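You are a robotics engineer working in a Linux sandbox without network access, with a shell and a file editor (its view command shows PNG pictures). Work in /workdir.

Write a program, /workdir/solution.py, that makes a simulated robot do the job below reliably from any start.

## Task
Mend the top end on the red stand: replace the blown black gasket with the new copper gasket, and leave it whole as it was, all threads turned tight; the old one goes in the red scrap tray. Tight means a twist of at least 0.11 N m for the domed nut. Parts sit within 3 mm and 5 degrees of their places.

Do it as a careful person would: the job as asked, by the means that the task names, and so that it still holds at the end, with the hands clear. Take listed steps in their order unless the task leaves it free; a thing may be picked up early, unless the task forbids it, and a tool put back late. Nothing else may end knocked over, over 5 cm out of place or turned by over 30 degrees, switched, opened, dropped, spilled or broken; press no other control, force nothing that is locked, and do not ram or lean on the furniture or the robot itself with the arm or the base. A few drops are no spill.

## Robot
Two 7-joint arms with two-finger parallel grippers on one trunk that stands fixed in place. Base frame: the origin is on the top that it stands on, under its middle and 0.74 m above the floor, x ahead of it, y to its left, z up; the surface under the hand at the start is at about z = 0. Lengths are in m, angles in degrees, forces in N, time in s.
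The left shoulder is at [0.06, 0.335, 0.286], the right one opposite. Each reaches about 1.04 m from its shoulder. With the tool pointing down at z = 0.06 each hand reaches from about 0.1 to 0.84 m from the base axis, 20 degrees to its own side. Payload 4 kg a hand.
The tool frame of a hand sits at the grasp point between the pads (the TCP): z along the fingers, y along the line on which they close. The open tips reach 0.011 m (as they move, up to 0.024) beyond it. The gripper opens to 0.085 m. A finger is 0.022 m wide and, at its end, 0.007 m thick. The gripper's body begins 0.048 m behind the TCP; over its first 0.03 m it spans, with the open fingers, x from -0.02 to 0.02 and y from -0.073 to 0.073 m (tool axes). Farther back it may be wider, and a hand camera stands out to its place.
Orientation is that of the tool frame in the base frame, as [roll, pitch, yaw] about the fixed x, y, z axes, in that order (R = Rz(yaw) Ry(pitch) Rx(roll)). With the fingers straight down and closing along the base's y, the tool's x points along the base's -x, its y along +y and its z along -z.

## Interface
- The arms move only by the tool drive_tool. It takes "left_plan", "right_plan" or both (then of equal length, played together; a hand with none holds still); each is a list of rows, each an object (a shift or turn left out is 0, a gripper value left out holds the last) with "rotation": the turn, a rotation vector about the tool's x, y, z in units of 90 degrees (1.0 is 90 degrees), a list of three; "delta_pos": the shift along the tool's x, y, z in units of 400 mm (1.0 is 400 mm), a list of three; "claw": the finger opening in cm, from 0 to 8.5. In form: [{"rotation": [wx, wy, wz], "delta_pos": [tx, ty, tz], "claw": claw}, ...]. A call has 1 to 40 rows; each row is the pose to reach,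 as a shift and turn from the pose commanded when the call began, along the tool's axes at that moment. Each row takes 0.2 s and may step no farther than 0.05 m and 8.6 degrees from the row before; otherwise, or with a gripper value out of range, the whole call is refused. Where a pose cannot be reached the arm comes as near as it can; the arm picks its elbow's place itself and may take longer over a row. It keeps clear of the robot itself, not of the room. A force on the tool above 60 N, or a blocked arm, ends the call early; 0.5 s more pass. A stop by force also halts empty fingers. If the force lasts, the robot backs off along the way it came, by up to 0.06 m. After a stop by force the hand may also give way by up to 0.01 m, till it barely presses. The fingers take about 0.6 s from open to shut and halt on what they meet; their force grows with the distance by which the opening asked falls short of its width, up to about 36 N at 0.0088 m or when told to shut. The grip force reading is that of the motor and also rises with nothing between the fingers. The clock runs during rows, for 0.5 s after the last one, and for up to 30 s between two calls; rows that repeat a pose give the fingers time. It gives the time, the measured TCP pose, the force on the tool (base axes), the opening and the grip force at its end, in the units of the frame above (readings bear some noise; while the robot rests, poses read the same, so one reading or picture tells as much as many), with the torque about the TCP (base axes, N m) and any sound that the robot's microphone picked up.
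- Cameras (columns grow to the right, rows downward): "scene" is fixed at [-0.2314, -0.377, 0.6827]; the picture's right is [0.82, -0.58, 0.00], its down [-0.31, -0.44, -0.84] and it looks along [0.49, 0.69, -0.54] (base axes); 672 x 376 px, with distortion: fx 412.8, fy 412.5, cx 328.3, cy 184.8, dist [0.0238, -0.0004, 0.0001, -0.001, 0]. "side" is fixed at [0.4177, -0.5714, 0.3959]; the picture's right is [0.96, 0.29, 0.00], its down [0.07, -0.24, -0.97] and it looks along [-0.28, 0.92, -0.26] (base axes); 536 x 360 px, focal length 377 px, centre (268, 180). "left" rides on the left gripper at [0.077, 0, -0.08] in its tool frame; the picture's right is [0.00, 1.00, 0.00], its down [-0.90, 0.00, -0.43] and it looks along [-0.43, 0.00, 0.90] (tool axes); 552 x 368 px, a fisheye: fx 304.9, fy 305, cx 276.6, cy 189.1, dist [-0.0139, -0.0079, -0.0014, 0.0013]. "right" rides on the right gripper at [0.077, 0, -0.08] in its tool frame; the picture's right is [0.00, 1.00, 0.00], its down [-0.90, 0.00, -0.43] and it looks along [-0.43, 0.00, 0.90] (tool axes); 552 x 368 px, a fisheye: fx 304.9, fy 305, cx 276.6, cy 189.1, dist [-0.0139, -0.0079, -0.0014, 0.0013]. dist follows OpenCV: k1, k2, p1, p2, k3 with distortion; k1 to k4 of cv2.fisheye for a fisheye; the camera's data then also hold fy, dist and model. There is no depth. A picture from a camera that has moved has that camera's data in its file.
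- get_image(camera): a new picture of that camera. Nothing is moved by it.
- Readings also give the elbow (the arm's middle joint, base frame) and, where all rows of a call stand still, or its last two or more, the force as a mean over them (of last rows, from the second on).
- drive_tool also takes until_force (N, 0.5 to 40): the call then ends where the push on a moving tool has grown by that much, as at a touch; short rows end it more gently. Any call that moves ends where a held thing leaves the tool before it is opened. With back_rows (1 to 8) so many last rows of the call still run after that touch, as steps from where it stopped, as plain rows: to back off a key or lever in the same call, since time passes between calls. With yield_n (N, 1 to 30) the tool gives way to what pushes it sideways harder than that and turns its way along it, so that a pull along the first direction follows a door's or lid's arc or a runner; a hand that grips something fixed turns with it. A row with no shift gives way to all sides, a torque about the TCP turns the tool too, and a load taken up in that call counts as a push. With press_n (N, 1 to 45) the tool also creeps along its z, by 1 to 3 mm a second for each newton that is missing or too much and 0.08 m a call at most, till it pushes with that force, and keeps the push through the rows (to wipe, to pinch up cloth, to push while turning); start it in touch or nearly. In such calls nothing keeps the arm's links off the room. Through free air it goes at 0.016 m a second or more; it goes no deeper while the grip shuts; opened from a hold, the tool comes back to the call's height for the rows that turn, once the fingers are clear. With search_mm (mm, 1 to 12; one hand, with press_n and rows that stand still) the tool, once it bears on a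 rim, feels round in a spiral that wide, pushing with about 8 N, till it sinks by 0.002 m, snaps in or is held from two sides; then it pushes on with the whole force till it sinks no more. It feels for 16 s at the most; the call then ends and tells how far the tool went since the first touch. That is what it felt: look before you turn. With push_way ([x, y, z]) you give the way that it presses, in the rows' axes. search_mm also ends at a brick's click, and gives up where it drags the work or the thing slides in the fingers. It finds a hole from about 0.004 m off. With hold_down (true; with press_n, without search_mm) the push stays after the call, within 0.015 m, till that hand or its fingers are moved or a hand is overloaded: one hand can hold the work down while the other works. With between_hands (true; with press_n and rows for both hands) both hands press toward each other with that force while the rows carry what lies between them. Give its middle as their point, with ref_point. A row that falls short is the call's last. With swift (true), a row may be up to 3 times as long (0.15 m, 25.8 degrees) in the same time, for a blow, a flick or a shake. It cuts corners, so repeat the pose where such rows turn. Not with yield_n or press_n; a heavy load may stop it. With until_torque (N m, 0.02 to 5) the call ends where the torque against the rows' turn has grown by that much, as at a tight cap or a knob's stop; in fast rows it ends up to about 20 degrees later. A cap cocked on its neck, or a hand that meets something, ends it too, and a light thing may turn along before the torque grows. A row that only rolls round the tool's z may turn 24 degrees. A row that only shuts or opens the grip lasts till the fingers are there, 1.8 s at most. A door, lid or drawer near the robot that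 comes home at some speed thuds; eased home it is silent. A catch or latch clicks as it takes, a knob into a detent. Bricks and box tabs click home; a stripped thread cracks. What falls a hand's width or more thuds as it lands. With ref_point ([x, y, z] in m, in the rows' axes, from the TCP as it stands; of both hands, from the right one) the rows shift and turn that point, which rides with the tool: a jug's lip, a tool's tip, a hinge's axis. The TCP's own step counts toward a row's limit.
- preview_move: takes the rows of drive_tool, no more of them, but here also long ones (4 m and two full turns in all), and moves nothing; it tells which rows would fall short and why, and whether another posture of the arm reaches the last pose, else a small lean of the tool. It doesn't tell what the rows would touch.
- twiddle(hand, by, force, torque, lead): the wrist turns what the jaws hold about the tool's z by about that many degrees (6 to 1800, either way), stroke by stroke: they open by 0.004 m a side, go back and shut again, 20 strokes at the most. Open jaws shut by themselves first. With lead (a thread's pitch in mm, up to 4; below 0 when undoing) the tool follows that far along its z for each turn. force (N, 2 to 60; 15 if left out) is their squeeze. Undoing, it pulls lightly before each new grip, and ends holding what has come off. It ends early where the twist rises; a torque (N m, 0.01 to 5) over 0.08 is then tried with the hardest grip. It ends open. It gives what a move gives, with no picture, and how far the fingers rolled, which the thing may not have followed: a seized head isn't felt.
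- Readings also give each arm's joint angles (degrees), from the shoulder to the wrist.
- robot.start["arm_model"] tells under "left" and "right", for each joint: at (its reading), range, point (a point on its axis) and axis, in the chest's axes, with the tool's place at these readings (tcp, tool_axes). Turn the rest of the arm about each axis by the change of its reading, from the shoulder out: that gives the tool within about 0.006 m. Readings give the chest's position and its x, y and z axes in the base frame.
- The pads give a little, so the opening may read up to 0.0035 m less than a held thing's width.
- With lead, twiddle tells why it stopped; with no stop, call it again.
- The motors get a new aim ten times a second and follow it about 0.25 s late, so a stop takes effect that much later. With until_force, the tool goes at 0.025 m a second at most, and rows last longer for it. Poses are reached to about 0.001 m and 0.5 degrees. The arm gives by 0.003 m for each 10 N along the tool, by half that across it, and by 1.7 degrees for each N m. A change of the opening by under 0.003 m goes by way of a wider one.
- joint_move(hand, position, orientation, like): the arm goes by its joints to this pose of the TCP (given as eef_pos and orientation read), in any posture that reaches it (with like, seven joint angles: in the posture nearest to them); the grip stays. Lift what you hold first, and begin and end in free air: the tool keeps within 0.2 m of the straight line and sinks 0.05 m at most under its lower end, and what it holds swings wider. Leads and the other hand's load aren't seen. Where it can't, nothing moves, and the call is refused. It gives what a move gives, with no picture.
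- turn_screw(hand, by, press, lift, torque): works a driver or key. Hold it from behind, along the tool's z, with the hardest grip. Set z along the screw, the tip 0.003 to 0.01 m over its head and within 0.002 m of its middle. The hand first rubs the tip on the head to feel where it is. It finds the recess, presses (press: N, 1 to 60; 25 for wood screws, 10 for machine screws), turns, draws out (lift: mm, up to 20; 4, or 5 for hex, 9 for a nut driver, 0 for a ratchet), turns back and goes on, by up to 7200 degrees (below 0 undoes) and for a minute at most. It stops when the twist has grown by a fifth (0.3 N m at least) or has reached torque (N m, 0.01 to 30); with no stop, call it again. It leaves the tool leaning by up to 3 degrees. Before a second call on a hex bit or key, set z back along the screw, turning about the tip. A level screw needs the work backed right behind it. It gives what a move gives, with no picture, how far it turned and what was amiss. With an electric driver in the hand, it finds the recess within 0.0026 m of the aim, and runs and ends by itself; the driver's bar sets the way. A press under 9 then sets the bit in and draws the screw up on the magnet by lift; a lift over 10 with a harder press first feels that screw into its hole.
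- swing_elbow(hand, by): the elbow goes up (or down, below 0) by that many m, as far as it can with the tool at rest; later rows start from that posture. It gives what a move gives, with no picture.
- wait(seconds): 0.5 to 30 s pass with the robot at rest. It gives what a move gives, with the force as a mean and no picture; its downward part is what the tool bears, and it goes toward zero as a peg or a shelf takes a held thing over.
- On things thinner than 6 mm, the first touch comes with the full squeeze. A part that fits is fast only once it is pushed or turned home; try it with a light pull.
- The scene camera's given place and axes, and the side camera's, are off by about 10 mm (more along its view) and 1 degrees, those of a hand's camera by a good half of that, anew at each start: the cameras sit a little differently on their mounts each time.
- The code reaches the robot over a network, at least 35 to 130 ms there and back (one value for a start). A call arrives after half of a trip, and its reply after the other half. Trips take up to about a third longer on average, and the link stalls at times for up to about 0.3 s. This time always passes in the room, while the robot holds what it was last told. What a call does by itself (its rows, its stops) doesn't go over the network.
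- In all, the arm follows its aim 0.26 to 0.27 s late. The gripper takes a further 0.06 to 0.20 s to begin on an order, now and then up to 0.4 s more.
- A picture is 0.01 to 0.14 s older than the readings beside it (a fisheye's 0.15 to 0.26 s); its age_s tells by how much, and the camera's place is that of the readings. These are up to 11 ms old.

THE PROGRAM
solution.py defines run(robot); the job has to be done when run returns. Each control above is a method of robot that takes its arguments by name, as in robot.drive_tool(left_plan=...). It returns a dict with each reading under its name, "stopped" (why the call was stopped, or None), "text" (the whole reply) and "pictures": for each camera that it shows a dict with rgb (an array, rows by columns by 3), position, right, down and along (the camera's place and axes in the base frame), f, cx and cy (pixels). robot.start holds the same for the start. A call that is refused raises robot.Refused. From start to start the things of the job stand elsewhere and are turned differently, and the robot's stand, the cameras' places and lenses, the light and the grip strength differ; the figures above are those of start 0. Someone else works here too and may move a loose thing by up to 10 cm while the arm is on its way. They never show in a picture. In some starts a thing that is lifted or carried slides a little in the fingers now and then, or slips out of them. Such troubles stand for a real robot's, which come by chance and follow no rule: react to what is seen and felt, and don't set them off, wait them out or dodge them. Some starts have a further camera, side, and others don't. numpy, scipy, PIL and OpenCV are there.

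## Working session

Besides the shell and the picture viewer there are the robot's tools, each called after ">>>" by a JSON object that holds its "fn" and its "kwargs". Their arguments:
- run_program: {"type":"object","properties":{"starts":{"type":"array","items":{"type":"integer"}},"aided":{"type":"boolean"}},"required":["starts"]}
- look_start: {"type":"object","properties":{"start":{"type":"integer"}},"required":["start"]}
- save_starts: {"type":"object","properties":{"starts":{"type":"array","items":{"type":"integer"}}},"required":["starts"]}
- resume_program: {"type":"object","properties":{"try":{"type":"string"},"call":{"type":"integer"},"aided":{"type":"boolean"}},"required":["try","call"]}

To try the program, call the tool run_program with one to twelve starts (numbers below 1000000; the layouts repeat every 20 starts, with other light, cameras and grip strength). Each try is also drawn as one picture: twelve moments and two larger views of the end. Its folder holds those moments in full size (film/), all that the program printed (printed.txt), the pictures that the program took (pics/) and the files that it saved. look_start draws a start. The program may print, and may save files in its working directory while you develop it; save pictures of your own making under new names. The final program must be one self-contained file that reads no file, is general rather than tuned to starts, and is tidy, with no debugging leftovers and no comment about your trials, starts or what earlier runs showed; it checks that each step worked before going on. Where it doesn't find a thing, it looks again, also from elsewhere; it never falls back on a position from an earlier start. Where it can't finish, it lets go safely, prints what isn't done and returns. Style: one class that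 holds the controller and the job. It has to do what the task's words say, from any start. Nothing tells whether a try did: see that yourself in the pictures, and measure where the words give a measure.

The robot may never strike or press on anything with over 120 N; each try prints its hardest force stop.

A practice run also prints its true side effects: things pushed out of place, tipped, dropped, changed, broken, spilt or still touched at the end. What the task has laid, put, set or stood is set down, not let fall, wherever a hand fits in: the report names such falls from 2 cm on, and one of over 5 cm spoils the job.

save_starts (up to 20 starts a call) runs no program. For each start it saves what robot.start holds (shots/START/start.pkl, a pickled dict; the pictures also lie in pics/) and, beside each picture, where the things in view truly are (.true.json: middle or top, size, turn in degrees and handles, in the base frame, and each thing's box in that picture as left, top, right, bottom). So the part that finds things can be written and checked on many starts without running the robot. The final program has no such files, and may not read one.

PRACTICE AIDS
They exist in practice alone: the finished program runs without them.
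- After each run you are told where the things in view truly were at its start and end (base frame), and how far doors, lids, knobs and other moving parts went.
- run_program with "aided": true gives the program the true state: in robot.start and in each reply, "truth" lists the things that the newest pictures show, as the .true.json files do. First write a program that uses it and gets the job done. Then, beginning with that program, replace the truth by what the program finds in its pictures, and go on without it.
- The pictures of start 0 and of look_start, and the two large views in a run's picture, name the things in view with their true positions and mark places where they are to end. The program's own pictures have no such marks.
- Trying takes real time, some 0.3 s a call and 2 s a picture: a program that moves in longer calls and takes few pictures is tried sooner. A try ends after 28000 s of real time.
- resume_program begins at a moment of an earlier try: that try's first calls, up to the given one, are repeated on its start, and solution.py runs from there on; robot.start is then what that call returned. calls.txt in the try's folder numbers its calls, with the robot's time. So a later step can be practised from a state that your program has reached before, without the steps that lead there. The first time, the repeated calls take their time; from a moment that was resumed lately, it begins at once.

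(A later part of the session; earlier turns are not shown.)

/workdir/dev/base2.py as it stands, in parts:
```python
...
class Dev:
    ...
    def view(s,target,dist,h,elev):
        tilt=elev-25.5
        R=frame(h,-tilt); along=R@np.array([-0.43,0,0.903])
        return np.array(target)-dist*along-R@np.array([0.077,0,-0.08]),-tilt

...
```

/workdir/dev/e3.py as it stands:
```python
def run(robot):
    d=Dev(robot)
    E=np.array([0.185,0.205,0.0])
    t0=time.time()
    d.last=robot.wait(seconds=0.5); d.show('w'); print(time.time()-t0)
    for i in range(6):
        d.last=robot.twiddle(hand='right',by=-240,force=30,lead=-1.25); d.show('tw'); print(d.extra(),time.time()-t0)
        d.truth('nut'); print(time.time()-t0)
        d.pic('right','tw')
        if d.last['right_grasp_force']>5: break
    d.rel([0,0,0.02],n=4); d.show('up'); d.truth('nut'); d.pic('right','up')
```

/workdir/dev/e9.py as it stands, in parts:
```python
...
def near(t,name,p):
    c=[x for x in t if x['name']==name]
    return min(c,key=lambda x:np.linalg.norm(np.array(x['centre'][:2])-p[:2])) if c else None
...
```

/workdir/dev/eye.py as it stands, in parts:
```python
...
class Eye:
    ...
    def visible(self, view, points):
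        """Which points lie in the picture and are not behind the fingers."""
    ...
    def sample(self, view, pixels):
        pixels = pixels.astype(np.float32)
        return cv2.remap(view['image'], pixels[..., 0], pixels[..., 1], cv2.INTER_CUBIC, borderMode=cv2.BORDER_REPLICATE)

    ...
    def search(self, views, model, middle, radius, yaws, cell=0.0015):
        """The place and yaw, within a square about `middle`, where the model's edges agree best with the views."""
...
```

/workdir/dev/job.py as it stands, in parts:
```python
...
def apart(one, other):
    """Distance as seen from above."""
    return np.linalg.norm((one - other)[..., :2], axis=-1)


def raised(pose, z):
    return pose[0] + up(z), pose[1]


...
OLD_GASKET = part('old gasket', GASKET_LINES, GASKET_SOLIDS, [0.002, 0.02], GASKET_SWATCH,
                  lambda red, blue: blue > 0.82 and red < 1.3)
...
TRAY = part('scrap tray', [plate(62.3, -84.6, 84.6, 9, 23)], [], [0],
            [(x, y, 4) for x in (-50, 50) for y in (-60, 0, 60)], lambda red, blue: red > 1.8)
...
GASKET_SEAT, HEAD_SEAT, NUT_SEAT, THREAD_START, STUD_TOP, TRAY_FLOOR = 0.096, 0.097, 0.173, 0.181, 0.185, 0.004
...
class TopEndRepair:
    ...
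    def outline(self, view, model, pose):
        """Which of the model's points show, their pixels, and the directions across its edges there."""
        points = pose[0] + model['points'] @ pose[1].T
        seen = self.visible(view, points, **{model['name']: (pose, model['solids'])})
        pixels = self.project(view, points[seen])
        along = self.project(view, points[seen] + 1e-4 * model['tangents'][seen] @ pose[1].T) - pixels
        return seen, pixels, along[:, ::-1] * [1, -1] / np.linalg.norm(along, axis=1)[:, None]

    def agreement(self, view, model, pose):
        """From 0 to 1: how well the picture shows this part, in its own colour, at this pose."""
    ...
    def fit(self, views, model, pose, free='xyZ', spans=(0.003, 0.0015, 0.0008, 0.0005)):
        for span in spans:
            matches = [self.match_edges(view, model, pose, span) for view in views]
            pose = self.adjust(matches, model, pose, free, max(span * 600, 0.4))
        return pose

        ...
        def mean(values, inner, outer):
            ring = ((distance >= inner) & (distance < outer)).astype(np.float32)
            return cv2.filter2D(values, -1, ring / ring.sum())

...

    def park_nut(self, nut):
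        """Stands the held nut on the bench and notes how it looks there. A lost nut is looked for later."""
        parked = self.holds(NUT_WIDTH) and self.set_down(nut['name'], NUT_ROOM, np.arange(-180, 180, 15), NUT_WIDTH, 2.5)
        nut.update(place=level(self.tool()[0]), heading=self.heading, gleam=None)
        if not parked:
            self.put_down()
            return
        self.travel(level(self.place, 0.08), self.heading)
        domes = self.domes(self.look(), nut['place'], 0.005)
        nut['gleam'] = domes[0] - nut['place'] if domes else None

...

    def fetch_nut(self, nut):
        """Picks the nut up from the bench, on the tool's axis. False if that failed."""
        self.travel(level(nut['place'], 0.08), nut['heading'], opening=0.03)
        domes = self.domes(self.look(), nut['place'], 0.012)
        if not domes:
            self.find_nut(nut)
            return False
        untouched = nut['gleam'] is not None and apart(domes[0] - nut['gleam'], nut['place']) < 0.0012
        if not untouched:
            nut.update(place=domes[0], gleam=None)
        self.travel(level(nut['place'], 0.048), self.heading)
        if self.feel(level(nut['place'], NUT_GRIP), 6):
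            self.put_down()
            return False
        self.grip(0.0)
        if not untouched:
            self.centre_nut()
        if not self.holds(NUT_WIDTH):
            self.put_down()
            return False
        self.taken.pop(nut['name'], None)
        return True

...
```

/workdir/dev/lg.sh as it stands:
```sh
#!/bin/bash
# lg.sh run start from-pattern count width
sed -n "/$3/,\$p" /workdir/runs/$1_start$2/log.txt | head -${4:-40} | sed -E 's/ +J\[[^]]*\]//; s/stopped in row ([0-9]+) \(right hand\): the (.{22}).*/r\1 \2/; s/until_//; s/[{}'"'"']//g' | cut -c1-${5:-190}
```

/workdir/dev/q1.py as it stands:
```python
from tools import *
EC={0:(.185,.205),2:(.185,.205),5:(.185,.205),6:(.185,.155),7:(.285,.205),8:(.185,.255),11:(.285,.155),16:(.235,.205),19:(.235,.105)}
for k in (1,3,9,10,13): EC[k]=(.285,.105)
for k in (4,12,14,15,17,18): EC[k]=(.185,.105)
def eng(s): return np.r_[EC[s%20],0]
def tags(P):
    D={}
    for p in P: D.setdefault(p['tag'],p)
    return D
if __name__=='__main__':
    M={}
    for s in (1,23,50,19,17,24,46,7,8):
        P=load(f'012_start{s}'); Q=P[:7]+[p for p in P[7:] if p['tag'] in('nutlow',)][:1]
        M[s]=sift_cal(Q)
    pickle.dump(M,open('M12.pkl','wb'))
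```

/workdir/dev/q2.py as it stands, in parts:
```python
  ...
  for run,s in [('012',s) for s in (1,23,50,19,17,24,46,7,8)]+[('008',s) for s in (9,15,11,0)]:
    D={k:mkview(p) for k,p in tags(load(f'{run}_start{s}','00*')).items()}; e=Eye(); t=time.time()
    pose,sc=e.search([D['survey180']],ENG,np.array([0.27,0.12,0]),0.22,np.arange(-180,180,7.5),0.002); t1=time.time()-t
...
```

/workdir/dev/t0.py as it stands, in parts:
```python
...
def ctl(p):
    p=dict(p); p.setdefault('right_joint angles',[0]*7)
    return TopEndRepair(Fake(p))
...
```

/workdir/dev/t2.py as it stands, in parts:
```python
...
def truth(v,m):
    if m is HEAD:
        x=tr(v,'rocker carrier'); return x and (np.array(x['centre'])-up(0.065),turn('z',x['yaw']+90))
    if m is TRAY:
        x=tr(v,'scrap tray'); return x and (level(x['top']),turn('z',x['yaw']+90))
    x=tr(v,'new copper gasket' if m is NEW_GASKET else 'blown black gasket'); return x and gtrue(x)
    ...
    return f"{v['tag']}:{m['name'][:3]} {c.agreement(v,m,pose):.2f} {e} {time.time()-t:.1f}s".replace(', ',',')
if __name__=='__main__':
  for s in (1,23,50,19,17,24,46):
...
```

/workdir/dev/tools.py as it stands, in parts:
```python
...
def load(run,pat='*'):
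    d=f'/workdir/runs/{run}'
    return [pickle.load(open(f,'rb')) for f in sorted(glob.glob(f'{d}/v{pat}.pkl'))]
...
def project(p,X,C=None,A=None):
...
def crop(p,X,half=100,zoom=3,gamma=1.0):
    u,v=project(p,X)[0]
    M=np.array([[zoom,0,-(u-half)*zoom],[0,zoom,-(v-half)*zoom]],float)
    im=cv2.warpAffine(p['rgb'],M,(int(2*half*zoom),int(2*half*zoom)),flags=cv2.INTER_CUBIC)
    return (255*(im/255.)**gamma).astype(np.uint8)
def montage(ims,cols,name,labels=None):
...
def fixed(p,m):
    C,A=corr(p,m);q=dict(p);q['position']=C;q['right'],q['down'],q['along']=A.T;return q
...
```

```bash
/workdir/dev/lg.sh 014 47 "approach(old" 75 200 | grep -v "settle<"
```

```text
  = approach(old gasket) -> ([283.8,205.7,96.7]/[0.0,0.0,-0.3] ([283.4,136.3,114.1] 89.721 15)) 
#204 536.0 take<scrap_old_gasket n1 [282.8,136.5,219.5] h90.0 F[0.5,0.2,1.1] M[0.0,0.02,0.0] o35.7 g0.1
#207 543.7 feel<take n28 [283.3,136.7,114.3] h89.4 F[0.2,0.3,0.1] M[0.0,-0.04,-0.01] o35.7 g0.1 force: 4.0
   PIC 14 scrap_old_gasket.take
#209 545.2 grip<take n2 [283.5,136.6,114.4] h89.8 F[0.4,0.5,1.2] M[-0.01,0.0,0.0] o21.8 g28.8
#210 546.7 feel<take n5 [283.6,136.8,126.4] h89.7 F[1.0,-0.5,0.6] M[-0.02,-0.03,0.0] o21.8 g28.9 force: 16
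#211 552.1 feel<take n24 [284.2,136.8,217.8] h89.8 F[0.1,-0.3,0.1] M[-0.01,0.03,-0.02] o21.8 g28.5 force: 6
   PIC 15 take.see_held
  = see_held() -> True [284.8,205.7,199.0]/[0.2,-0.0,-1.4] rel [61.8,0.3,35.7]/[165.4,0.3,91.2]
  = take(old gasket [283.8,205.7,96.7]/[0.0,0.0,-0.3] ([283.4,136.3,114.1] 89.721 15)) -> True 
#215 558.1 travel<lay_in_tray n26 [271.3,-33.1,62.5] h91.2 F[-0.5,0.5,0.2] M[-0.02,-0.02,0.03] o21.8 g29.1
   PIC 16 scrap_old_gasket.lay_in_tray
  = spot(scrap tray [269.3,16.0,0.0] 0.030) -> [270.5,16.8,0.0]/[0.0,0.0,-180.0] 
#219 562.5 feel<lay_in_tray n12 [269.1,-34.1,29.9] h91.2 F[-1.0,-0.7,0.0] M[-0.03,0.0,0.0] o21.8 g29.3 force: 3 STOP r11 force on the tool chan
#220 563.7 grip<release n2 [269.8,-34.7,29.9] h91.2 F[0.7,-0.4,0.0] M[0.0,-0.01,0.02] o35.7 g0.0
#221 565.2 lay_in_tray<scrap_old_gasket n5 [268.8,-35.1,109.7] h91.2 F[-0.5,0.2,0.4] M[-0.02,-0.02,-0.01] o35.7 g0.0
  = lay_in_tray() -> None 
   PIC 17 scrap_old_gasket
  = spot(scrap tray [270.5,16.8,0.0] 0.030) -> [270.4,2.3,0.0]/[0.0,0.0,178.6] 
  = spot(old gasket [268.0,34.7,10.9] 0.030) -> [268.2,33.8,3.3]/[0.2,-0.4,0.2] 
  = in_tray([268.2,33.8,3.3]/[0.2,-0.4,0.2]) -> False 
#225 569.2 travel<approach n15 [267.2,-32.1,110.4] h90.1 F[0.2,0.4,0.0] M[0.0,-0.01,0.0] o35.7 g0.0
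   PIC 18 scrap_old_gasket.approach
  = spot(old gasket [268.2,33.8,3.3] 0.030) -> [269.1,34.4,2.9]/[-0.5,-0.4,0.1] 
  = approach(old gasket) -> ([269.1,34.4,2.9]/[-0.5,-0.4,0.1] ([269.2,-30.6,26.3] 90.135 0)) 
#229 571.0 take<scrap_old_gasket n1 [269.3,-30.3,111.0] h90.1 F[0.1,-0.1,0.7] M[0.0,-0.03,-0.02] o35.7 g0.1
#232 577.7 feel<take n23 [269.0,-31.2,27.1] h90.1 F[0.3,0.9,-0.1] M[-0.01,0.03,-0.04] o35.7 g0.0 force: 4.0
#233 579.2 grip<take n2 [269.1,-30.7,29.3] h90.1 F[0.6,-0.6,6.5] M[0.05,-0.01,0.02] o0.1 g18.5
#234 581.0 grip<release n2 [269.0,-30.8,29.4] h90.1 F[-0.2,-0.2,-0.3] M[0.02,0.0,0.0] o26.1 g0.1
#235 582.6 put_down<take n5 [267.9,-31.1,76.1] h90.1 F[0.7,0.6,-0.6] M[-0.04,0.0,0.03] o26.1 g0.1
  = put_down() -> None 
  = take(old gasket [269.1,34.4,2.9]/[-0.5,-0.4,0.1] ([269.2,-30.6,26.3] 90.135 0)) -> False 
#238 584.3 travel<approach n5 [268.6,-30.0,111.6] h90.2 F[-0.3,-0.8,-0.3] M[-0.04,-0.04,0.01] o35.7 g0.0
   PIC 19 scrap_old_gasket.approach
  = spot(old gasket [269.1,34.4,2.9] 0.030) -> [269.0,34.1,3.3]/[-0.0,-0.1,-0.4] 
  = approach(old gasket) -> ([269.0,34.1,3.3]/[-0.0,-0.1,-0.4] ([268.6,-30.9,26.3] 89.647 0)) 
#243 586.8 take<scrap_old_gasket n1 [268.3,-31.3,110.4] h89.7 F[0.7,0.2,0.9] M[0.01,-0.02,0.02] o35.7 g0.0
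#246 593.5 feel<take n23 [269.1,-31.2,26.8] h89.7 F[0.3,-0.1,2.2] M[0.04,0.07,-0.03] o35.7 g0.1 force: 4.0
#247 594.9 grip<take n2 [269.3,-31.4,29.1] h89.7 F[-0.6,-0.4,6.5] M[0.05,0.02,0.01] o0.2 g18.5
#248 596.5 grip<release n2 [269.1,-31.8,29.1] h89.7 F[-0.2,0.3,0.4] M[-0.04,0.0,0.0] o26.0 g0.1
#249 598.0 put_down<take n5 [269.5,-31.4,76.7] h89.7 F[-1.5,0.0,0.4] M[0.02,0.02,0.02] o26.0 g0.2
  = put_down() -> None 
  = take(old gasket [269.0,34.1,3.3]/[-0.0,-0.1,-0.4] ([268.6,-30.9,26.3] 89.647 0)) -> False 
#252 599.7 travel<approach n5 [269.5,-30.9,111.6] h89.7 F[-0.7,0.4,1.0] M[0.01,-0.01,-0.01] o36.0 g0.1
   PIC 20 scrap_old_gasket.approach
  = spot(old gasket [269.0,34.1,3.3] 0.030) -> [270.1,34.3,3.3]/[-0.4,-0.4,-4.6] 
  = approach(old gasket) -> ([270.1,34.3,3.3]/[-0.4,-0.4,-4.6] ([264.9,-30.5,26.7] 85.386 0)) 
#257 602.4 take<scrap_old_gasket n2 [263.7,-30.9,111.4] h85.2 F[-0.4,0.5,-0.4] M[0.0,-0.04,0.02] o36.0 g0.0
#260 609.1 feel<take n23 [264.7,-30.4,26.9] h85.5 F[1.4,0.3,0.9] M[0.0,0.0,-0.03] o36.0 g0.0 force: 4.0
#261 610.5 grip<take n2 [264.8,-29.6,28.9] h85.5 F[-0.3,-0.4,6.6] M[0.03,0.04,0.01] o0.2 g19.0
#262 612.2 grip<release n2 [264.6,-29.6,29.0] h85.5 F[0.2,0.0,-0.1] M[0.0,-0.01,-0.01] o26.0 g0.2
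#263 613.8 put_down<take n5 [264.6,-30.5,77.8] h85.5 F[0.0,0.5,0.3] M[0.01,-0.01,-0.02] o26.0 g0.1
  = put_down() -> None 
  = take(old gasket [270.1,34.3,3.3]/[-0.4,-0.4,-4.6] ([264.9,-30.5,26.7] 85.386 0)) -> False 
#266 615.5 travel<approach n5 [265.5,-30.3,112.2] h85.4 F[0.4,0.4,-0.2] M[0.02,-0.04,0.01] o35.9 g0.1
   PIC 21 scrap_old_gasket.approach
  = spot(old gasket [270.1,34.3,3.3] 0.030) -> [268.7,35.0,3.3]/[-0.3,-0.3,-5.0] 
  = approach(old gasket) -> ([268.7,35.0,3.3]/[-0.3,-0.3,-5.0] ([263.1,-29.7,26.6] 85.037 0)) 
#270 617.4 take<scrap_old_gasket n2 [262.8,-29.5,110.6] h85.2 F[-0.4,0.4,0.4] M[0.02,0.0,-0.02] o35.9 g0.1
```

```bash
/workdir/dev/lg.sh 014 57 "approach(new" 42 200 | grep -v "settle<"
```

```text
  = approach(new gasket) -> ([308.7,-98.3,20.4]/[0.0,0.0,-11.3] ([295.3,-165.0,38.1] 78.673 10)) 
#189 579.3 take<put_on_new_gasket n2 [295.3,-164.5,122.5] h79.1 F[-0.2,0.0,-0.7] M[-0.01,0.0,0.0] o35.3 g0.0
#191 585.6 feel<take n23 [294.9,-164.8,37.9] h78.6 F[0.7,-0.3,-1.0] M[0.0,0.03,0.01] o35.3 g0.1 force: 4.0
#192 586.8 grip<take n2 [294.8,-164.8,37.8] h78.6 F[0.5,-0.6,-0.5] M[-0.01,0.01,-0.05] o21.7 g31.4
#193 588.3 feel<take n4 [294.5,-164.4,50.4] h78.7 F[-0.6,-0.1,0.0] M[-0.02,0.02,-0.04] o21.7 g31.6 force: 16
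   PIC 19 take.see_held
  = see_held() -> True [308.4,-97.8,32.8]/[-0.2,-0.1,-11.3] rel [63.9,0.4,29.1]/[169.8,-0.2,90.0]
  = take(new gasket [308.7,-98.3,20.4]/[0.0,0.0,-11.3] ([295.3,-165.0,38.1] 78.673 10)) -> True 
      preview 18 row 12, 13, 14, 15, 16, 17, 18 (row 12: joint 1 at its end (1 is at the shoulder); short by 0.033 m and 2.0 de
      preview 30 row 23, 24, 25, 26, 27, 28, 29, 30 (row 23: joint 1 at its end (1 is at the shoulder); short by 0.011 m and 0.
  = lower_onto_studs([185.3,105.8,96.0]/[0.0,0.0,-0.1] 0.021 3) -> False 
#197 590.3 feel<put_down n10 [294.2,-164.7,37.3] h78.7 F[0.7,-0.1,-0.3] M[-0.01,0.02,0.01] o21.7 g31.8 force: 3 STOP r5 force on the tool chan
#198 591.8 grip<release n2 [295.4,-165.4,37.1] h78.7 F[-0.6,0.0,-0.1] M[0.01,-0.01,0.01] o36.4 g0.0
#199 593.5 put_down<put_on_new_gasket n5 [295.7,-164.9,88.2] h78.6 F[-0.2,0.4,0.1] M[-0.01,0.02,-0.04] o36.4 g0.1
  = put_down() -> None 
      preview 1 row 1 (row 1: joint 1, 4 at its end (1 is at the shoulder); short by 0.008 m and 1.0 degrees; another posture 
#203 595.5 travel<approach n5 [295.1,-164.4,122.6] h78.6 F[-0.5,0.0,-0.1] M[0.02,0.0,-0.03] o36.4 g0.1
   PIC 20 put_on_new_gasket.approach
  = spot(new gasket [308.0,-98.1,19.6] 0.030) -> [308.8,-98.7,20.0]/[0.0,0.0,-11.7] 
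      preview 1 row 1 (row 1: joint 1, 4 at its end (1 is at the shoulder); short by 0.011 m and 1.0 degrees; another posture 
  = approach(new gasket) -> ([308.8,-98.7,20.0]/[0.0,0.0,-11.7] ([294.9,-165.3,37.7] 78.258 10)) 
#207 596.9 take<put_on_new_gasket n1 [294.6,-164.9,122.5] h78.1 F[0.2,-0.1,0.1] M[0.0,0.01,0.01] o36.4 g0.1
#208 602.2 feel<take n23 [294.4,-165.4,38.3] h78.1 F[-1.1,-0.9,-0.3] M[-0.02,0.0,-0.01] o36.4 g0.1 force: 4.0
#209 603.4 grip<take n2 [294.4,-165.4,38.4] h78.2 F[0.3,-0.8,0.5] M[0.03,0.01,0.01] o21.4 g31.6
#210 604.9 feel<take n4 [294.8,-165.6,50.7] h78.1 F[0.6,0.0,-0.4] M[-0.03,0.02,0.04] o21.4 g32.1 force: 16
   PIC 21 take.see_held
  = see_held() -> True [309.5,-98.4,32.5]/[-0.1,-0.0,-12.3] rel [64.6,0.5,29.7]/[170.0,-0.0,90.4]
  = take(new gasket [308.8,-98.7,20.0]/[0.0,0.0,-11.7] ([294.9,-165.3,37.7] 78.258 10)) -> True 
      preview 18 row 12, 13, 14, 15, 16, 17, 18 (row 12: joint 1 at its end (1 is at the shoulder); short by 0.033 m and 2.0 de
      preview 30 row 23, 24, 25, 26, 27, 28, 29, 30 (row 23: joint 1 at its end (1 is at the shoulder); short by 0.012 m and 0.
  = lower_onto_studs([185.3,105.8,96.0]/[0.0,0.0,-0.1] 0.021 3) -> False 
#214 606.9 feel<put_down n10 [294.6,-164.9,37.9] h78.1 F[-0.9,-0.3,-0.1] M[-0.01,-0.01,-0.01] o21.4 g31.7 force: 3 STOP r5 force on the tool chan
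#215 608.3 grip<release n2 [294.6,-164.9,37.9] h78.1 F[0.1,0.0,0.3] M[0.01,-0.01,-0.02] o35.5 g0.2
#216 610.0 put_down<put_on_new_gasket n5 [295.2,-165.6,88.1] h78.1 F[-0.5,-0.1,-0.3] M[-0.02,-0.03,0.01] o35.5 g0.0
  = put_down() -> None 
      preview 1 row 1 (row 1: joint 1, 4 at its end (1 is at the shoulder); short by 0.009 m and 1.0 degrees; another posture 
#220 612.1 travel<approach n5 [295.0,-164.4,122.9] h77.6 F[-0.1,0.1,0.2] M[-0.03,-0.01,0.01] o35.5 g0.1
   PIC 22 put_on_new_gasket.approach
  = spot(new gasket [309.3,-97.7,19.7] 0.030) -> [309.5,-98.4,20.1]/[0.0,0.0,-12.4] 
      preview 1 row 1 (row 1: joint 1, 4 at its end (1 is at the shoulder); short by 0.011 m and 1.0 degrees; another posture 
  = approach(new gasket) -> ([309.5,-98.4,20.1]/[0.0,0.0,-12.4] ([294.9,-164.7,37.8] 77.588 10)) 
```

```bash
cd /workdir/dev; mkdir -p ../pics; python - <<'E'
from t0 import *
P=load('014_start31')
for i in (10,11,12,13,14):
    p=P[i]; print(i,p['tag'],[(x['name'][:8],x.get('centre'),x.get('tilt'),x.get('yaw')) for x in p['truth'] if 'gasket' in x['name'] and 'black' in x['name'] or 'cylinder' in x['name']])
Q=load('014_start47'); R=load('014_start61'); R=[p for p in R if p['tag']=='scrap_old_gasket.approach'][:1]
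g=lambda p:(255*(p['rgb']/255.)**0.7).astype(np.uint8)
montage([g(p) for p in (P[10],P[11],P[12],P[13],R[0],Q[17])],3,'a',['31 hover','31 lifted','31 parked','31 old hover','61 old hover','47 tray'])
P=load('012_start24'); 
for p in P[22:]: print(p['tag'],np.round(p['right_eef_pos'],3),[(x['name'][:8],x.get('centre'),x.get('tilt')) for x in p['truth'] if 'black g' in x['name'] or 'cylinder' in x['name']])
E
grep -h "^#" /workdir/runs/014_start57/log.txt | sed -n '/take_off_head/,$p' | head -48 | grep -v "settle\|grip" | sed -E 's/ F\[.*J/ J/' | cut -c1-130
```

```text
10 take_off_head.approach [('finned c', [0.284, 0.159, 0.129], 0, -90.0), ('blown bl', [0.285, 0.145, 0.097], 0, -90.0)]
11 take.see_held [('finned c', [0.284, 0.159, 0.233], 0, -90.0), ('blown bl', [0.285, 0.144, 0.201], 0, -90.0)]
12 take_off_head.approach [('finned c', [0.418, 0.158, 0.033], 0, -90.0), ('blown bl', [0.431, 0.163, 0.001], 180, -84.0)]
13 scrap_old_gasket.approach [('finned c', [0.418, 0.158, 0.033], 0, -90.0), ('blown bl', [0.431, 0.163, 0.001], 180, -84.0)]
14 scrap_old_gasket.take [('finned c', [0.418, 0.158, 0.033], 0, -90.0), ('blown bl', [0.431, 0.163, 0.001], 180, -84.0)]
stack_above [0.185 0.106 0.235] [('finned c', [0.184, 0.108, 0.129], 0), ('blown bl', [0.185, 0.095, 0.097], 0)]
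stack_open [0.185 0.106 0.151] [('finned c', [0.184, 0.109, 0.129], 0), ('blown bl', [0.185, 0.095, 0.097], 0)]
stack_grip [0.185 0.107 0.155] [('finned c', [0.184, 0.108, 0.129], 0), ('blown bl', [0.185, 0.095, 0.097], 0)]
lift12 [0.185 0.107 0.161] [('finned c', [0.184, 0.108, 0.134], 0), ('blown bl', [0.185, 0.095, 0.097], 0)]
stack_above [0.186 0.107 0.235] [('finned c', [0.184, 0.108, 0.129], 0), ('blown bl', [0.185, 0.094, 0.097], 0)]
stack_open [0.185 0.107 0.151] [('finned c', [0.184, 0.108, 0.129], 0), ('blown bl', [0.185, 0.094, 0.097], 0)]
stack_grip [0.185 0.108 0.155] [('finned c', [0.184, 0.108, 0.129], 0), ('blown bl', [0.185, 0.094, 0.097], 0)]
lift12 [0.185 0.108 0.158] [('finned c', [0.184, 0.108, 0.131], 0), ('blown bl', [0.185, 0.094, 0.099], 0)]
lift100 [0.185 0.107 0.255] [('finned c', [0.184, 0.107, 0.228], 0), ('blown bl', [0.185, 0.094, 0.174], 12)]
stacklow [0.32  0.105 0.068] [('finned c', [0.319, 0.105, 0.042], 0), ('blown bl', [0.185, 0.092, 0.161], 30)]
stackset [0.32  0.106 0.148] [('finned c', [0.32, 0.105, 0.032], 0), ('blown bl', [0.185, 0.092, 0.161], 30)]
cyl0 [0.175 0.105 0.257] [('finned c', [0.32, 0.105, 0.032], 0), ('blown bl', [0.185, 0.092, 0.161], 30)]
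cyl-90 [0.184 0.115 0.258] [('finned c', [0.32, 0.105, 0.032], 0), ('blown bl', [0.185, 0.092, 0.161], 30)]
old_above [0.184 0.036 0.231] [('finned c', [0.32, 0.105, 0.032], 0), ('blown bl', [0.185, 0.092, 0.161], 30)]
old_near [0.185 0.035 0.141] [('finned c', [0.32, 0.105, 0.032], 0), ('blown bl', [0.185, 0.092, 0.161], 30)]
old_open [0.185 0.035 0.111] [('finned c', [0.32, 0.105, 0.032], 0), ('blown bl', [0.185, 0.092, 0.161], 30)]
old_grip [0.185 0.035 0.111] [('finned c', [0.32, 0.105, 0.032], 0), ('blown bl', [0.185, 0.092, 0.161], 29)]
old_up15 [0.185 0.034 0.125] [('finned c', [0.32, 0.105, 0.032], 0), ('blown bl', [0.185, 0.092, 0.174], 29)]
old_up [0.185 0.035 0.216] [('finned c', [0.32, 0.105, 0.032], 0), ('blown bl', [0.184, 0.093, 0.265], 29)]
#142 503.3 take<take_off_head n1 [185.2,107.3,241.3] h89.9 J[41.7,31.9,-51.3,88.6,25.6,71.8,-6.9]
#143 508.6 feel<take n23 [185.3,107.2,156.1] h89.9 J[44.3,37.4,-46.7,96.9,30.7,59.2,-11.3]
#145 513.2 feel<take n5 [185.2,107.8,168.9] h89.9 J[44.0,36.5,-47.3,95.6,29.6,61.2,-10.4]
#146 518.7 feel<take n24 [185.6,107.7,257.3] h89.9 J[41.7,31.1,-51.6,86.5,24.7,74.4,-6.1]
#150 524.2 travel<set_down n22 [320.1,104.8,89.6] h89.9 J[34.3,48.4,-42.9,90.2,37.2,56.6,1.2]
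#151 526.9 feel<set_down n12 [319.9,104.7,58.6] h89.9 J[35.4,50.8,-40.7,91.6,39.1,52.8,-0.2]
#155 530.3 travel<approach n6 [320.5,105.6,144.7] h89.9 J[33.5,43.9,-44.8,86.5,32.9,63.4,4.7]
#160 535.2 travel<approach n17 [184.6,36.1,220.5] h89.7 J[15.4,16.9,-62.0,116.4,16.2,42.0,4.5]
#164 537.1 take<scrap_old_gasket n1 [185.4,37.1,219.6] h89.8 J[15.8,17.1,-61.7,116.3,16.5,41.9,4.3]
#165 543.4 feel<take n28 [185.9,36.9,113.6] h89.8 J[35.2,26.4,-40.3,126.8,34.3,21.0,-11.5]
#168 546.7 feel<take n5 [185.6,36.9,125.7] h89.8 J[32.8,25.2,-43.4,125.9,32.0,23.5,-9.5]
#169 552.2 feel<take n24 [185.7,36.6,216.4] h89.8 J[15.6,17.3,-61.9,117.1,17.3,40.8,3.7]
#175 561.5 travel<lay_in_tray n39 [173.4,-33.2,61.1] h-90.5 J[79.0,34.7,8.1,115.5,0.5,44.9,-162.6]
#177 564.4 feel<lay_in_tray n12 [173.6,-33.7,30.1] h-90.5 J[81.6,39.1,11.9,116.6,-3.9,39.9,-158.5]
#179 567.5 lay_in_tray<scrap_old_gasket n5 [173.8,-33.6,110.3] h-90.5 J[83.4,28.8,14.1,113.5,-1.8,53.2,-159.3]
#183 576.0 travel<approach n36 [294.8,-166.6,122.8] h78.5 J[140.5,-29.0,104.0,141.5,42.7,25.8,8.7]
#189 579.3 take<put_on_new_gasket n2 [295.3,-164.5,122.5] h79.1 J[147.6,-28.0,106.6,138.4,41.5,31.4,6.4]
#191 585.6 feel<take n23 [294.9,-164.8,37.9] h78.6 J[175.2,-34.4,144.3,143.7,85.9,11.3,-31.5]
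#193 588.3 feel<take n4 [294.5,-164.4,50.4] h78.7 J[167.3,-35.5,132.1,143.4,77.9,18.3,-25.3]
#197 590.3 feel<put_down n10 [294.2,-164.7,37.3] h78.7 J[167.5,-39.5,131.7,143.9,88.6,20.6,-35.4]
#199 593.5 put_down<put_on_new_gasket n5 [295.7,-164.9,88.2] h78.6 J[153.9,-36.0,111.3,141.1,61.8,30.5,-13.3]
#203 595.5 travel<approach n5 [295.1,-164.4,122.6] h78.6 J[145.7,-34.6,98.9,138.4,50.8,37.7,-5.6]
#207 596.9 take<put_on_new_gasket n1 [294.6,-164.9,122.5] h78.1 J[145.6,-34.3,99.0,138.6,50.8,37.4,-6.0]
#208 602.2 feel<take n23 [294.4,-165.4,38.3] h78.1 J[165.1,-41.3,127.5,144.0,88.6,23.9,-36.4]
#210 604.9 feel<take n4 [294.8,-165.6,50.7] h78.1 J[162.7,-39.5,124.1,143.4,80.8,24.8,-29.6]
#214 606.9 feel<put_down n10 [294.6,-164.9,37.9] h78.1 J[164.8,-42.0,126.6,143.9,88.7,24.9,-36.7]
#216 610.0 put_down<put_on_new_gasket n5 [295.2,-165.6,88.1] h78.1 J[152.8,-38.2,108.3,141.3,64.4,33.2,-17.1]
#220 612.1 travel<approach n5 [295.0,-164.4,122.9] h77.6 J[145.4,-36.6,96.7,138.4,53.1,39.8,-9.6]
#224 613.5 take<put_on_new_gasket n1 [294.9,-164.3,122.8] h77.6 J[145.4,-36.6,96.7,138.4,53.1,39.9,-9.6]
#225 618.8 feel<take n23 [294.3,-164.7,38.5] h77.7 J[164.3,-42.3,125.8,144.0,88.7,25.5,-37.4]
#227 621.5 feel<take n4 [294.6,-164.2,50.4] h77.6 J[162.3,-40.5,122.6,143.4,81.5,26.2,-31.3]
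#231 623.5 feel<put_down n10 [294.2,-165.2,38.5] h77.7 J[164.0,-42.6,125.1,144.0,88.5,26.1,-37.3]
#233 626.5 put_down<put_on_new_gasket n5 [295.1,-164.3,88.4] h77.6 J[152.7,-38.8,107.6,141.1,64.7,34.0,-18.2]
#237 628.5 travel<approach n5 [294.2,-164.7,123.3] h77.2 J[145.3,-36.9,96.1,138.6,53.6,40.3,-10.8]
```

View /workdir/pics/a.png

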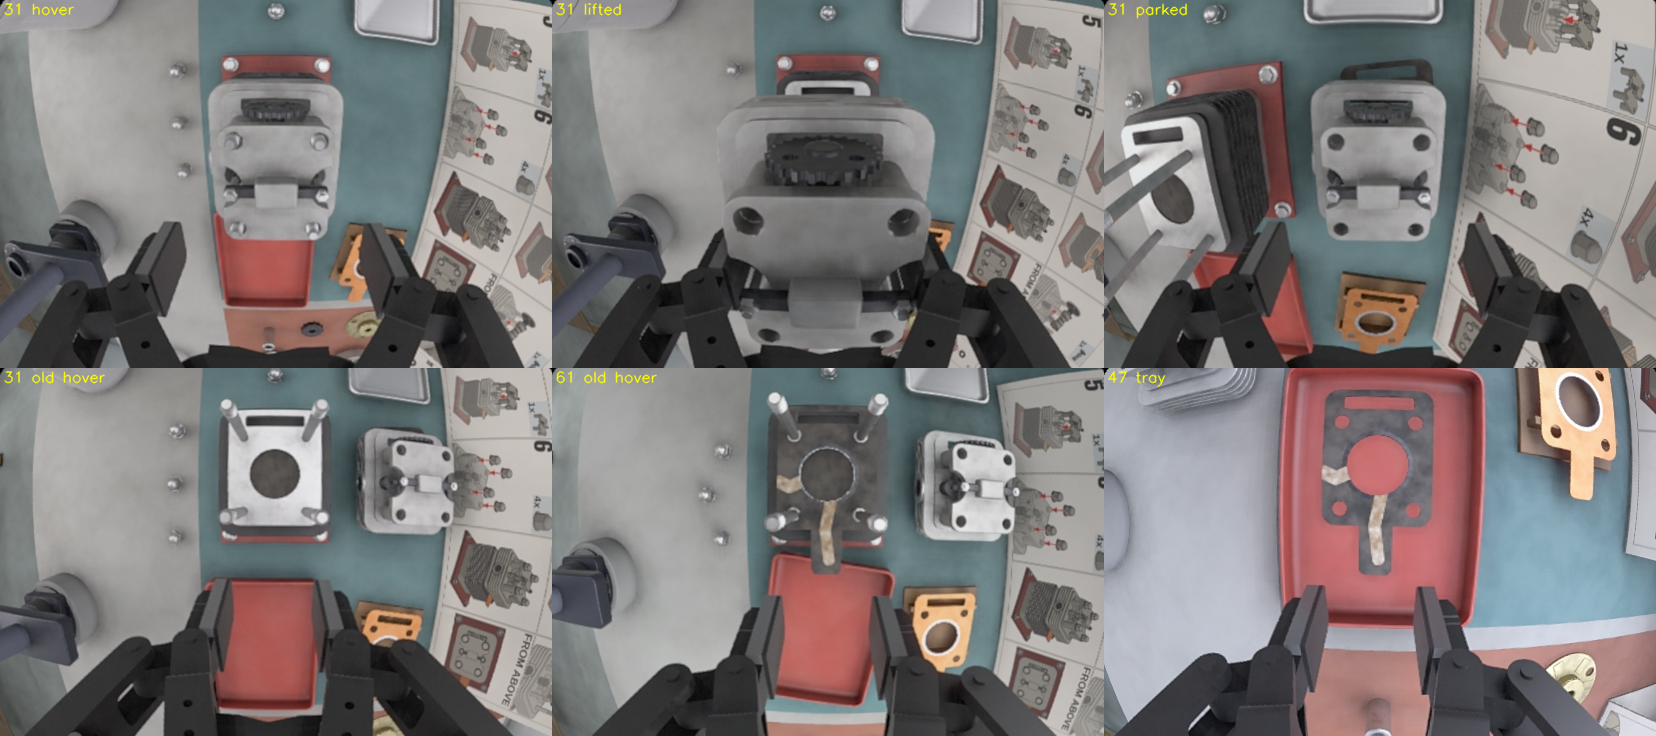

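```bash
cd /workdir/runs; for s in 47 48 60 61 64 39; do echo "== $s"; grep -E "= (see_held|take\(|lower_onto|approach\(|find_nut|put_down|run_down|tighten|in_tray)|heard" 014_start$s/log.txt | sed -E 's/= take\(([a-z ]+) .*->/take \1/; s/= approach\(([a-z ]+)\) -> \(([^ ]+) .*/appr \1 \2/; s/= see_held\(\) -> True/held/; s/= lower_onto_studs.*->/lower/; s/= (run_down|tighten)\(nut (.)\) ->/\1\2/; s/^#([0-9]+) .*heard/\1 heard/; s/^ +//' | awk '/^(run_down|tighten|take|lower)/{printf "%s; ",$0;next}{print}' | head -24 | cut -c1-250; done; python - <<'E'
import pickle
s=pickle.load(open('/workdir/shots/0/start.pkl','rb')); print(s['arm_model']['right']['range'])
E
```

```text
== 47
appr head [284.3,205.0,97.7]/[0.0,0.0,0.0]
held [284.3,205.5,198.0]/[0.0,0.4,-0.1] rel [-1.4,0.6,60.4]/[-179.9,0.1,89.9]
take head True ; appr head [134.1,134.3,0.4]/[0.0,0.0,-0.1]
appr old gasket [283.8,205.7,96.7]/[0.0,0.0,-0.3]
held [284.8,205.7,199.0]/[0.2,-0.0,-1.4] rel [61.8,0.3,35.7]/[165.4,0.3,91.2]
take old gasket True ; = in_tray([268.2,33.8,3.3]/[0.2,-0.4,0.2]) -> False 
appr old gasket [269.1,34.4,2.9]/[-0.5,-0.4,0.1]
= put_down() -> None 
take old gasket False ; appr old gasket [269.0,34.1,3.3]/[-0.0,-0.1,-0.4]
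= put_down() -> None 
take old gasket False ; appr old gasket [270.1,34.3,3.3]/[-0.4,-0.4,-4.6]
= put_down() -> None 
take old gasket False ; appr old gasket [268.7,35.0,3.3]/[-0.3,-0.3,-5.0]
= put_down() -> None 
take old gasket False ; = put_down() -> None 
== 48
appr head [184.2,255.2,97.5]/[0.0,0.0,0.1]
held [183.4,255.7,198.5]/[0.1,-0.1,0.3] rel [-1.6,-0.3,58.0]/[179.9,-0.1,89.6]
take head True ; appr head [319.7,265.7,0.0]/[0.0,0.0,0.1]
appr old gasket [184.1,255.6,96.2]/[0.0,0.0,-0.1]
held [184.0,255.6,198.9]/[-0.5,-0.0,-0.4] rel [62.4,-0.5,34.4]/[164.4,0.1,90.3]
take old gasket True ; = in_tray([171.8,84.8,3.6]/[0.4,-0.4,0.1]) -> True 
appr new gasket [315.3,137.5,20.4]/[0.0,0.0,-5.1]
held [314.2,137.6,31.1]/[-0.3,-0.0,-6.3] rel [62.0,0.5,35.5]/[164.9,0.5,91.3]
take new gasket True ; held [183.4,256.1,195.5]/[-1.9,-0.4,0.3] rel [61.7,0.0,36.7]/[163.2,0.5,91.1]
held [185.5,255.5,97.0]/[0.4,-0.2,0.1] rel [61.6,0.2,36.2]/[163.7,0.4,90.8]
lower True ; appr new gasket [184.8,255.2,96.5]/[0.0,0.0,0.2]
appr head [319.4,265.5,-0.1]/[0.0,0.0,0.1]
held [319.6,264.7,11.4]/[-0.3,0.2,0.2] rel [-1.0,-0.7,60.3]/[179.9,-0.2,90.0]
take head True ; held [183.9,255.0,197.8]/[-0.3,0.2,-0.1] rel [-0.9,-0.9,60.0]/[179.8,-0.2,90.3]
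held [184.3,256.2,97.3]/[-0.0,0.1,0.1] rel [-1.2,-0.3,60.4]/[179.8,-0.2,90.1]
lower True ; appr head [184.1,256.3,97.5]/[0.0,0.0,0.1]
run_down1 0 ; = put_down() -> None 
= put_down() -> None 
== 60
appr head [185.9,205.3,97.0]/[0.0,0.0,0.2]
held [187.7,205.4,203.7]/[-1.3,-0.0,0.1] rel [-2.1,0.7,60.7]/[178.8,0.2,90.2]
take head True ; appr head [321.2,204.2,-0.6]/[0.0,0.0,0.1]
appr old gasket [185.7,206.4,94.5]/[0.0,0.0,0.1]
held [187.2,204.2,198.2]/[-0.3,-0.0,-0.0] rel [62.3,0.6,32.4]/[164.6,-0.0,90.2]
take old gasket True ; = in_tray([173.3,35.1,2.3]/[-0.0,-0.0,-0.1]) -> True 
appr new gasket [327.2,34.1,19.0]/[0.0,0.0,11.9]
held [327.4,34.8,31.6]/[-0.3,0.1,12.5] rel [63.3,0.2,34.9]/[164.6,0.1,89.5]
take new gasket True ; held [186.0,205.9,198.6]/[0.0,-0.2,-0.0] rel [63.5,0.0,35.1]/[164.7,0.1,89.7]
held [185.8,206.0,96.3]/[-0.1,-0.2,-0.1] rel [64.2,0.4,34.4]/[164.6,0.1,89.8]
lower True ; appr new gasket [185.6,205.7,96.5]/[0.0,0.0,-0.1]
appr head [321.0,204.1,-0.3]/[0.0,0.0,0.1]
held [321.3,203.3,11.6]/[-1.2,-0.0,-0.4] rel [-3.6,-0.5,61.5]/[178.8,-0.2,90.5]
take head True ; held [186.5,204.6,197.2]/[-2.0,-0.1,0.4] rel [-5.1,0.1,60.3]/[176.7,-0.2,90.7]
held [186.0,206.3,97.1]/[0.6,-0.1,0.4] rel [-5.1,-0.1,61.2]/[176.9,-0.2,90.4]
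lower True ; appr head [186.5,205.8,97.9]/[0.0,0.0,0.3]
run_down1 2165.786 ; tighten1 0.150 ; run_down2 0 ; = put_down() -> None 
= put_down() -> None 
== 61
= find_nut(nut 3) -> None stud=[309.3,133.1,0.0] low=-89.672 high=210.328 place=[174.6,44.9,0.0] heading=135.000 gleam=None
appr head [285.2,104.4,97.0]/[0.0,0.0,0.3]
held [285.9,103.9,201.7]/[-0.2,-0.2,0.1] rel [-3.1,0.3,59.3]/[179.6,0.2,90.0]
take head True ; appr head [422.3,100.9,-0.7]/[0.0,0.0,0.4]
appr old gasket [285.2,104.8,96.6]/[0.0,0.0,-0.0]
held [285.0,104.2,198.1]/[-0.4,-0.0,0.2] rel [61.9,-0.2,35.3]/[164.7,-0.1,90.1]
take old gasket True ; = in_tray([283.7,-38.1,3.5]/[0.4,0.1,-9.0]) -> True 
appr new gasket [415.2,-60.9,19.8]/[0.0,0.0,0.1]
held [415.4,-59.7,31.4]/[0.0,-0.1,-0.5] rel [62.9,0.9,35.9]/[165.0,0.2,91.0]
take new gasket True ; held [284.5,104.3,197.2]/[0.0,-0.3,0.5] rel [63.0,1.1,35.2]/[164.9,0.2,91.0]
held [284.2,104.0,96.9]/[0.2,-0.2,0.3] rel [63.1,1.0,34.9]/[165.0,0.2,91.1]
lower True ; appr new gasket [284.8,103.4,96.4]/[0.0,0.0,0.6]
appr head [422.6,101.4,-0.6]/[0.0,0.0,0.4]
held [423.6,101.3,11.8]/[-0.1,-0.1,0.4] rel [-2.6,-0.0,59.4]/[180.0,0.0,90.1]
take head True ; held [285.8,104.3,197.3]/[-0.2,-0.1,0.3] rel [-2.1,0.1,59.1]/[179.9,0.0,90.2]
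held [285.0,104.6,97.6]/[-0.0,0.0,0.3] rel [-2.1,-0.1,58.9]/[180.0,-0.0,90.2]
lower True ; appr head [285.3,104.4,97.4]/[0.0,0.0,0.5]
run_down1 2164.628 ; tighten1 0.233 ; run_down2 2159.497 ; tighten2 0.213 ; = find_nut(nut 3) -> None stud=[309.3,133.1,0.0] low=-89.672 high=210.328 place=[174.6,44.9,0.0] heading=135.000 gleam=None
run_down3 2174.328 ; tighten3 0.213 ; run_down4 2196.825 ; tighten4 0.167 ; tighten1 0.213 ; tighten2 0.203 ; tighten3 0.210 ; tighten4 0.223 ; = in_tray([284.1,-38.6,3.4]/[-0.2,-0.0,-9.0]) -> True 
== 64
appr head [185.4,104.1,97.4]/[0.0,0.0,-0.1]
held [185.5,104.6,204.6]/[-0.1,-0.0,-0.2] rel [-2.8,-0.3,59.2]/[-179.9,0.0,89.9]
take head True ; appr head [319.9,102.8,-0.2]/[0.0,0.0,-0.2]
appr old gasket [184.9,104.7,95.8]/[0.0,0.0,0.0]
held [185.7,105.6,198.6]/[-0.4,-0.0,-0.2] rel [62.0,-0.3,34.5]/[164.4,0.1,89.9]
take old gasket True ; = in_tray([171.4,-104.1,3.8]/[-0.3,-0.3,178.7]) -> True 
appr new gasket [312.8,-45.0,20.7]/[0.0,0.0,1.6]
held [313.6,-45.6,31.6]/[-0.2,0.0,0.7] rel [62.0,0.8,36.4]/[164.6,0.1,90.9]
take new gasket True ; held [185.3,104.7,196.9]/[-0.2,-0.1,-0.0] rel [62.2,0.8,35.8]/[164.6,0.2,90.9]
held [185.5,104.5,97.2]/[0.7,0.3,-0.1] rel [62.4,0.7,35.5]/[165.1,0.2,91.1]
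lower True ; appr new gasket [185.5,104.0,96.8]/[0.0,0.0,-0.1]
appr head [319.5,103.3,-0.2]/[0.0,0.0,-0.2]
held [320.5,102.8,12.7]/[-0.2,0.0,-0.1] rel [-1.2,-0.2,60.0]/[-180.0,-0.3,89.7]
take head True ; held [184.1,104.6,197.3]/[0.2,0.4,-0.1] rel [-0.9,-0.3,59.2]/[-180.0,-0.3,89.7]
held [185.8,104.0,97.7]/[-0.1,-0.0,0.3] rel [-1.4,-0.1,59.5]/[179.9,-0.3,89.8]
lower True ; appr head [185.6,104.2,97.4]/[0.0,0.0,0.2]
run_down1 0 ; = put_down() -> None 
= put_down() -> None 
== 39
appr head [234.2,104.4,97.2]/[0.0,0.0,0.0]
held [234.0,104.6,205.7]/[-0.3,0.4,0.2] rel [-1.2,-0.8,58.5]/[179.7,-0.5,89.5]
take head True ; appr head [369.4,102.7,-0.6]/[0.0,0.0,0.4]
appr old gasket [233.7,104.3,97.2]/[0.0,0.0,-0.0]
held [233.9,104.4,199.4]/[-0.4,-0.0,-0.5] rel [62.0,-0.4,35.9]/[164.7,0.0,90.4]
take old gasket True ; = in_tray([219.2,-103.8,3.8]/[-0.1,-0.4,179.2]) -> True 
appr new gasket [384.9,-74.1,20.0]/[0.0,0.0,17.3]
held [384.9,-73.3,32.3]/[-0.1,-0.0,16.9] rel [63.3,-0.2,35.7]/[164.6,0.2,90.6]
take new gasket True ; held [233.8,104.0,196.9]/[-0.2,-0.0,-0.4] rel [63.4,-0.5,35.4]/[164.5,0.2,90.6]
held [234.0,104.5,96.9]/[0.3,-0.1,0.0] rel [63.3,-0.1,35.6]/[164.7,0.2,90.6]
lower True ; appr new gasket [234.2,104.1,96.1]/[0.0,0.0,-0.1]
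appr head [369.4,102.6,-0.7]/[0.0,0.0,0.4]
held [369.0,103.0,11.4]/[-0.3,-0.0,0.3] rel [-2.0,-0.3,58.7]/[179.7,0.1,89.9]
take head True ; held [234.5,104.3,196.9]/[0.0,-0.2,-0.1] rel [-2.2,-0.4,58.9]/[179.6,0.1,89.9]
held [233.6,104.2,97.3]/[-0.5,-0.1,-0.3] rel [-2.7,-0.6,58.9]/[179.1,0.1,90.0]
lower True ; appr head [233.8,104.7,97.2]/[0.0,0.0,-0.4]
run_down1 2165.084 ; tighten1 0.247 ; run_down2 2158.373 ; tighten2 0.207 ; run_down3 2175.372 ; tighten3 0.237 ; run_down4 2174.013 ; tighten4 0.207 ; tighten1 0.277 ; tighten2 0.203 ; tighten3 0.230 ; tighten4 0.260 ; = in_tray([219.4,-104.5,2.2]/[
[[-175.0, 175.0], [-126.0, 126.0], [-175.0, 175.0], [2.0, 145.0], [-175.0, 175.0], [-117.0, 117.0], [-175.0, 175.0]]
```

```bash
cd /workdir/dev; cat > t4.py <<'E'
from t2 import *
def setup2(run,s):
    P=load(f'{run}_start{s}'); c=ctl(P[0]); c.mount,c.engine,c.poses,c.bench,c.taken=pickle.load(open(f'/workdir/runs/{run}_start{s}/state.pkl','rb')); c.gasket_seat=raised(c.engine,GASKET_SEAT); return c,P
def sw(c,v,pts):
    ok=c.visible(v,pts); return np.median(c.sample(v,c.project(v,pts[ok])[None])[0],axis=0).round(2).tolist() if ok.any() else None
if __name__=='__main__':
  ims=[]
  for s in (31,47,48,57,60,61,64,39):
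    c,P=setup2('014',s); out=[]
    for p in P:
        v=view(c,p); T=truth(v,OLD_GASKET)
        if p['tag'].startswith('scrap') and T and len(out)<5 and p['right_grasp_force']<5:
            if s==31: T=c.gasket_seat
            out.append((round(T[0][2],2),sw(c,v,T[0]+OLD_GASKET['swatch']@T[1].T)[1]))
    p=[p for p in P if p['tag']=='take.see_held'][0]; v=view(c,p)
    strip=c.engine[0]+np.array([(x,0.0492,0.096) for x in np.arange(-0.02,0.021,0.005)])@c.engine[1].T
    fin=c.engine[0]+np.array([(x,0.055,0.094) for x in np.arange(-0.02,0.021,0.005)])@c.engine[1].T
    print(s,str(out).replace('np.float64',''),'strip',sw(c,v,strip),sw(c,v,fin))
    ims.append(crop(fixed(p,c.mount),strip[4],50,4,0.7))
  c,P=setup2('014',61)
  for p in P:
    if p['tag'].endswith(('park_nut','fetch_nut')) and apart(np.array(p['right_eef_pos']),np.array([0.1746,0.0449,0]))<0.01: ims.append(crop(fixed(p,c.mount),np.array([0.1746,0.0449,0.01]),50,4,1))
  montage(ims,4,'a')
  c,P=setup2('014',47); v=view(c,P[17]); near=c.poses['scrap tray']
  for g in [near,*c.search(v,TRAY,near[0],0.03)]:
    f=c.fit([v],TRAY,g); print(g[0].round(3),f[0].round(4),round(c.agreement(v,TRAY,f),2),c.outline(v,TRAY,f)[0].mean().round(2))
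E
python t4.py
```

```text
31 [((0.1), 2.0299999713897705), ((0.1), 1.909999966621399), ((0.1), 2.0399999618530273), ((0.1), 1.899999976158142), ((0.1), 2.0399999618530273)] strip [1.7100000381469727, 1.7000000476837158, 1.7200000286102295] [0.2800000011920929, 0.2800000011920929, 0.28999999165534973]
47 [((0.1), 0.5299999713897705), ((0.1), 0.550000011920929), ((0.0), 0.46000000834465027), ((0.0), 0.44999998807907104), ((0.0), 0.4399999976158142)] strip [0.3700000047683716, 0.3700000047683716, 0.4099999964237213] [0.28999999165534973, 0.3100000023841858, 0.36000001430511475]
48 [((0.1), 0.44999998807907104), ((0.1), 0.5699999928474426), ((0.0), 0.5)] strip [0.4099999964237213, 0.4099999964237213, 0.3799999952316284] [0.2800000011920929, 0.2800000011920929, 0.2800000011920929]
57 [((0.1), 0.5099999904632568), ((0.1), 0.6800000071525574), ((0.0), 0.5699999928474426)] strip [0.5, 0.46000000834465027, 0.4699999988079071] [0.3400000035762787, 0.3400000035762787, 0.36000001430511475]
60 [((0.1), 0.5), ((0.1), 0.6000000238418579), ((0.0), 0.49000000953674316)] strip [0.47999998927116394, 0.44999998807907104, 0.47999998927116394] [0.23999999463558197, 0.23999999463558197, 0.25999999046325684]
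61 [((0.1), 0.47999998927116394), ((0.1), 0.6000000238418579), ((0.0), 0.4699999988079071)] strip [0.46000000834465027, 0.4399999976158142, 0.4300000071525574] [0.1899999976158142, 0.20000000298023224, 0.20999999344348907]
64 [((0.1), 0.5099999904632568), ((0.1), 0.699999988079071), ((0.0), 0.550000011920929)] strip [0.47999998927116394, 0.4699999988079071, 0.49000000953674316] [0.4000000059604645, 0.4000000059604645, 0.4399999976158142]
39 [((0.1), 0.49000000953674316), ((0.1), 0.6000000238418579), ((0.0), 0.5400000214576721)] strip [0.5299999713897705, 0.47999998927116394, 0.4699999988079071] [0.33000001311302185, 0.30000001192092896, 0.3100000023841858]
[0.269 0.016 0.   ] [0.2697 0.0169 0.    ] 0.96 0.59
[0.271 0.004 0.   ] [0.2717 0.0019 0.    ] 0.74 0.77
[0.269 0.026 0.   ] [0.2697 0.0262 0.    ] 0.95 0.59
[ 0.249 -0.004  0.   ] [ 0.2503 -0.0052  0.    ] 0.0 0.76
```

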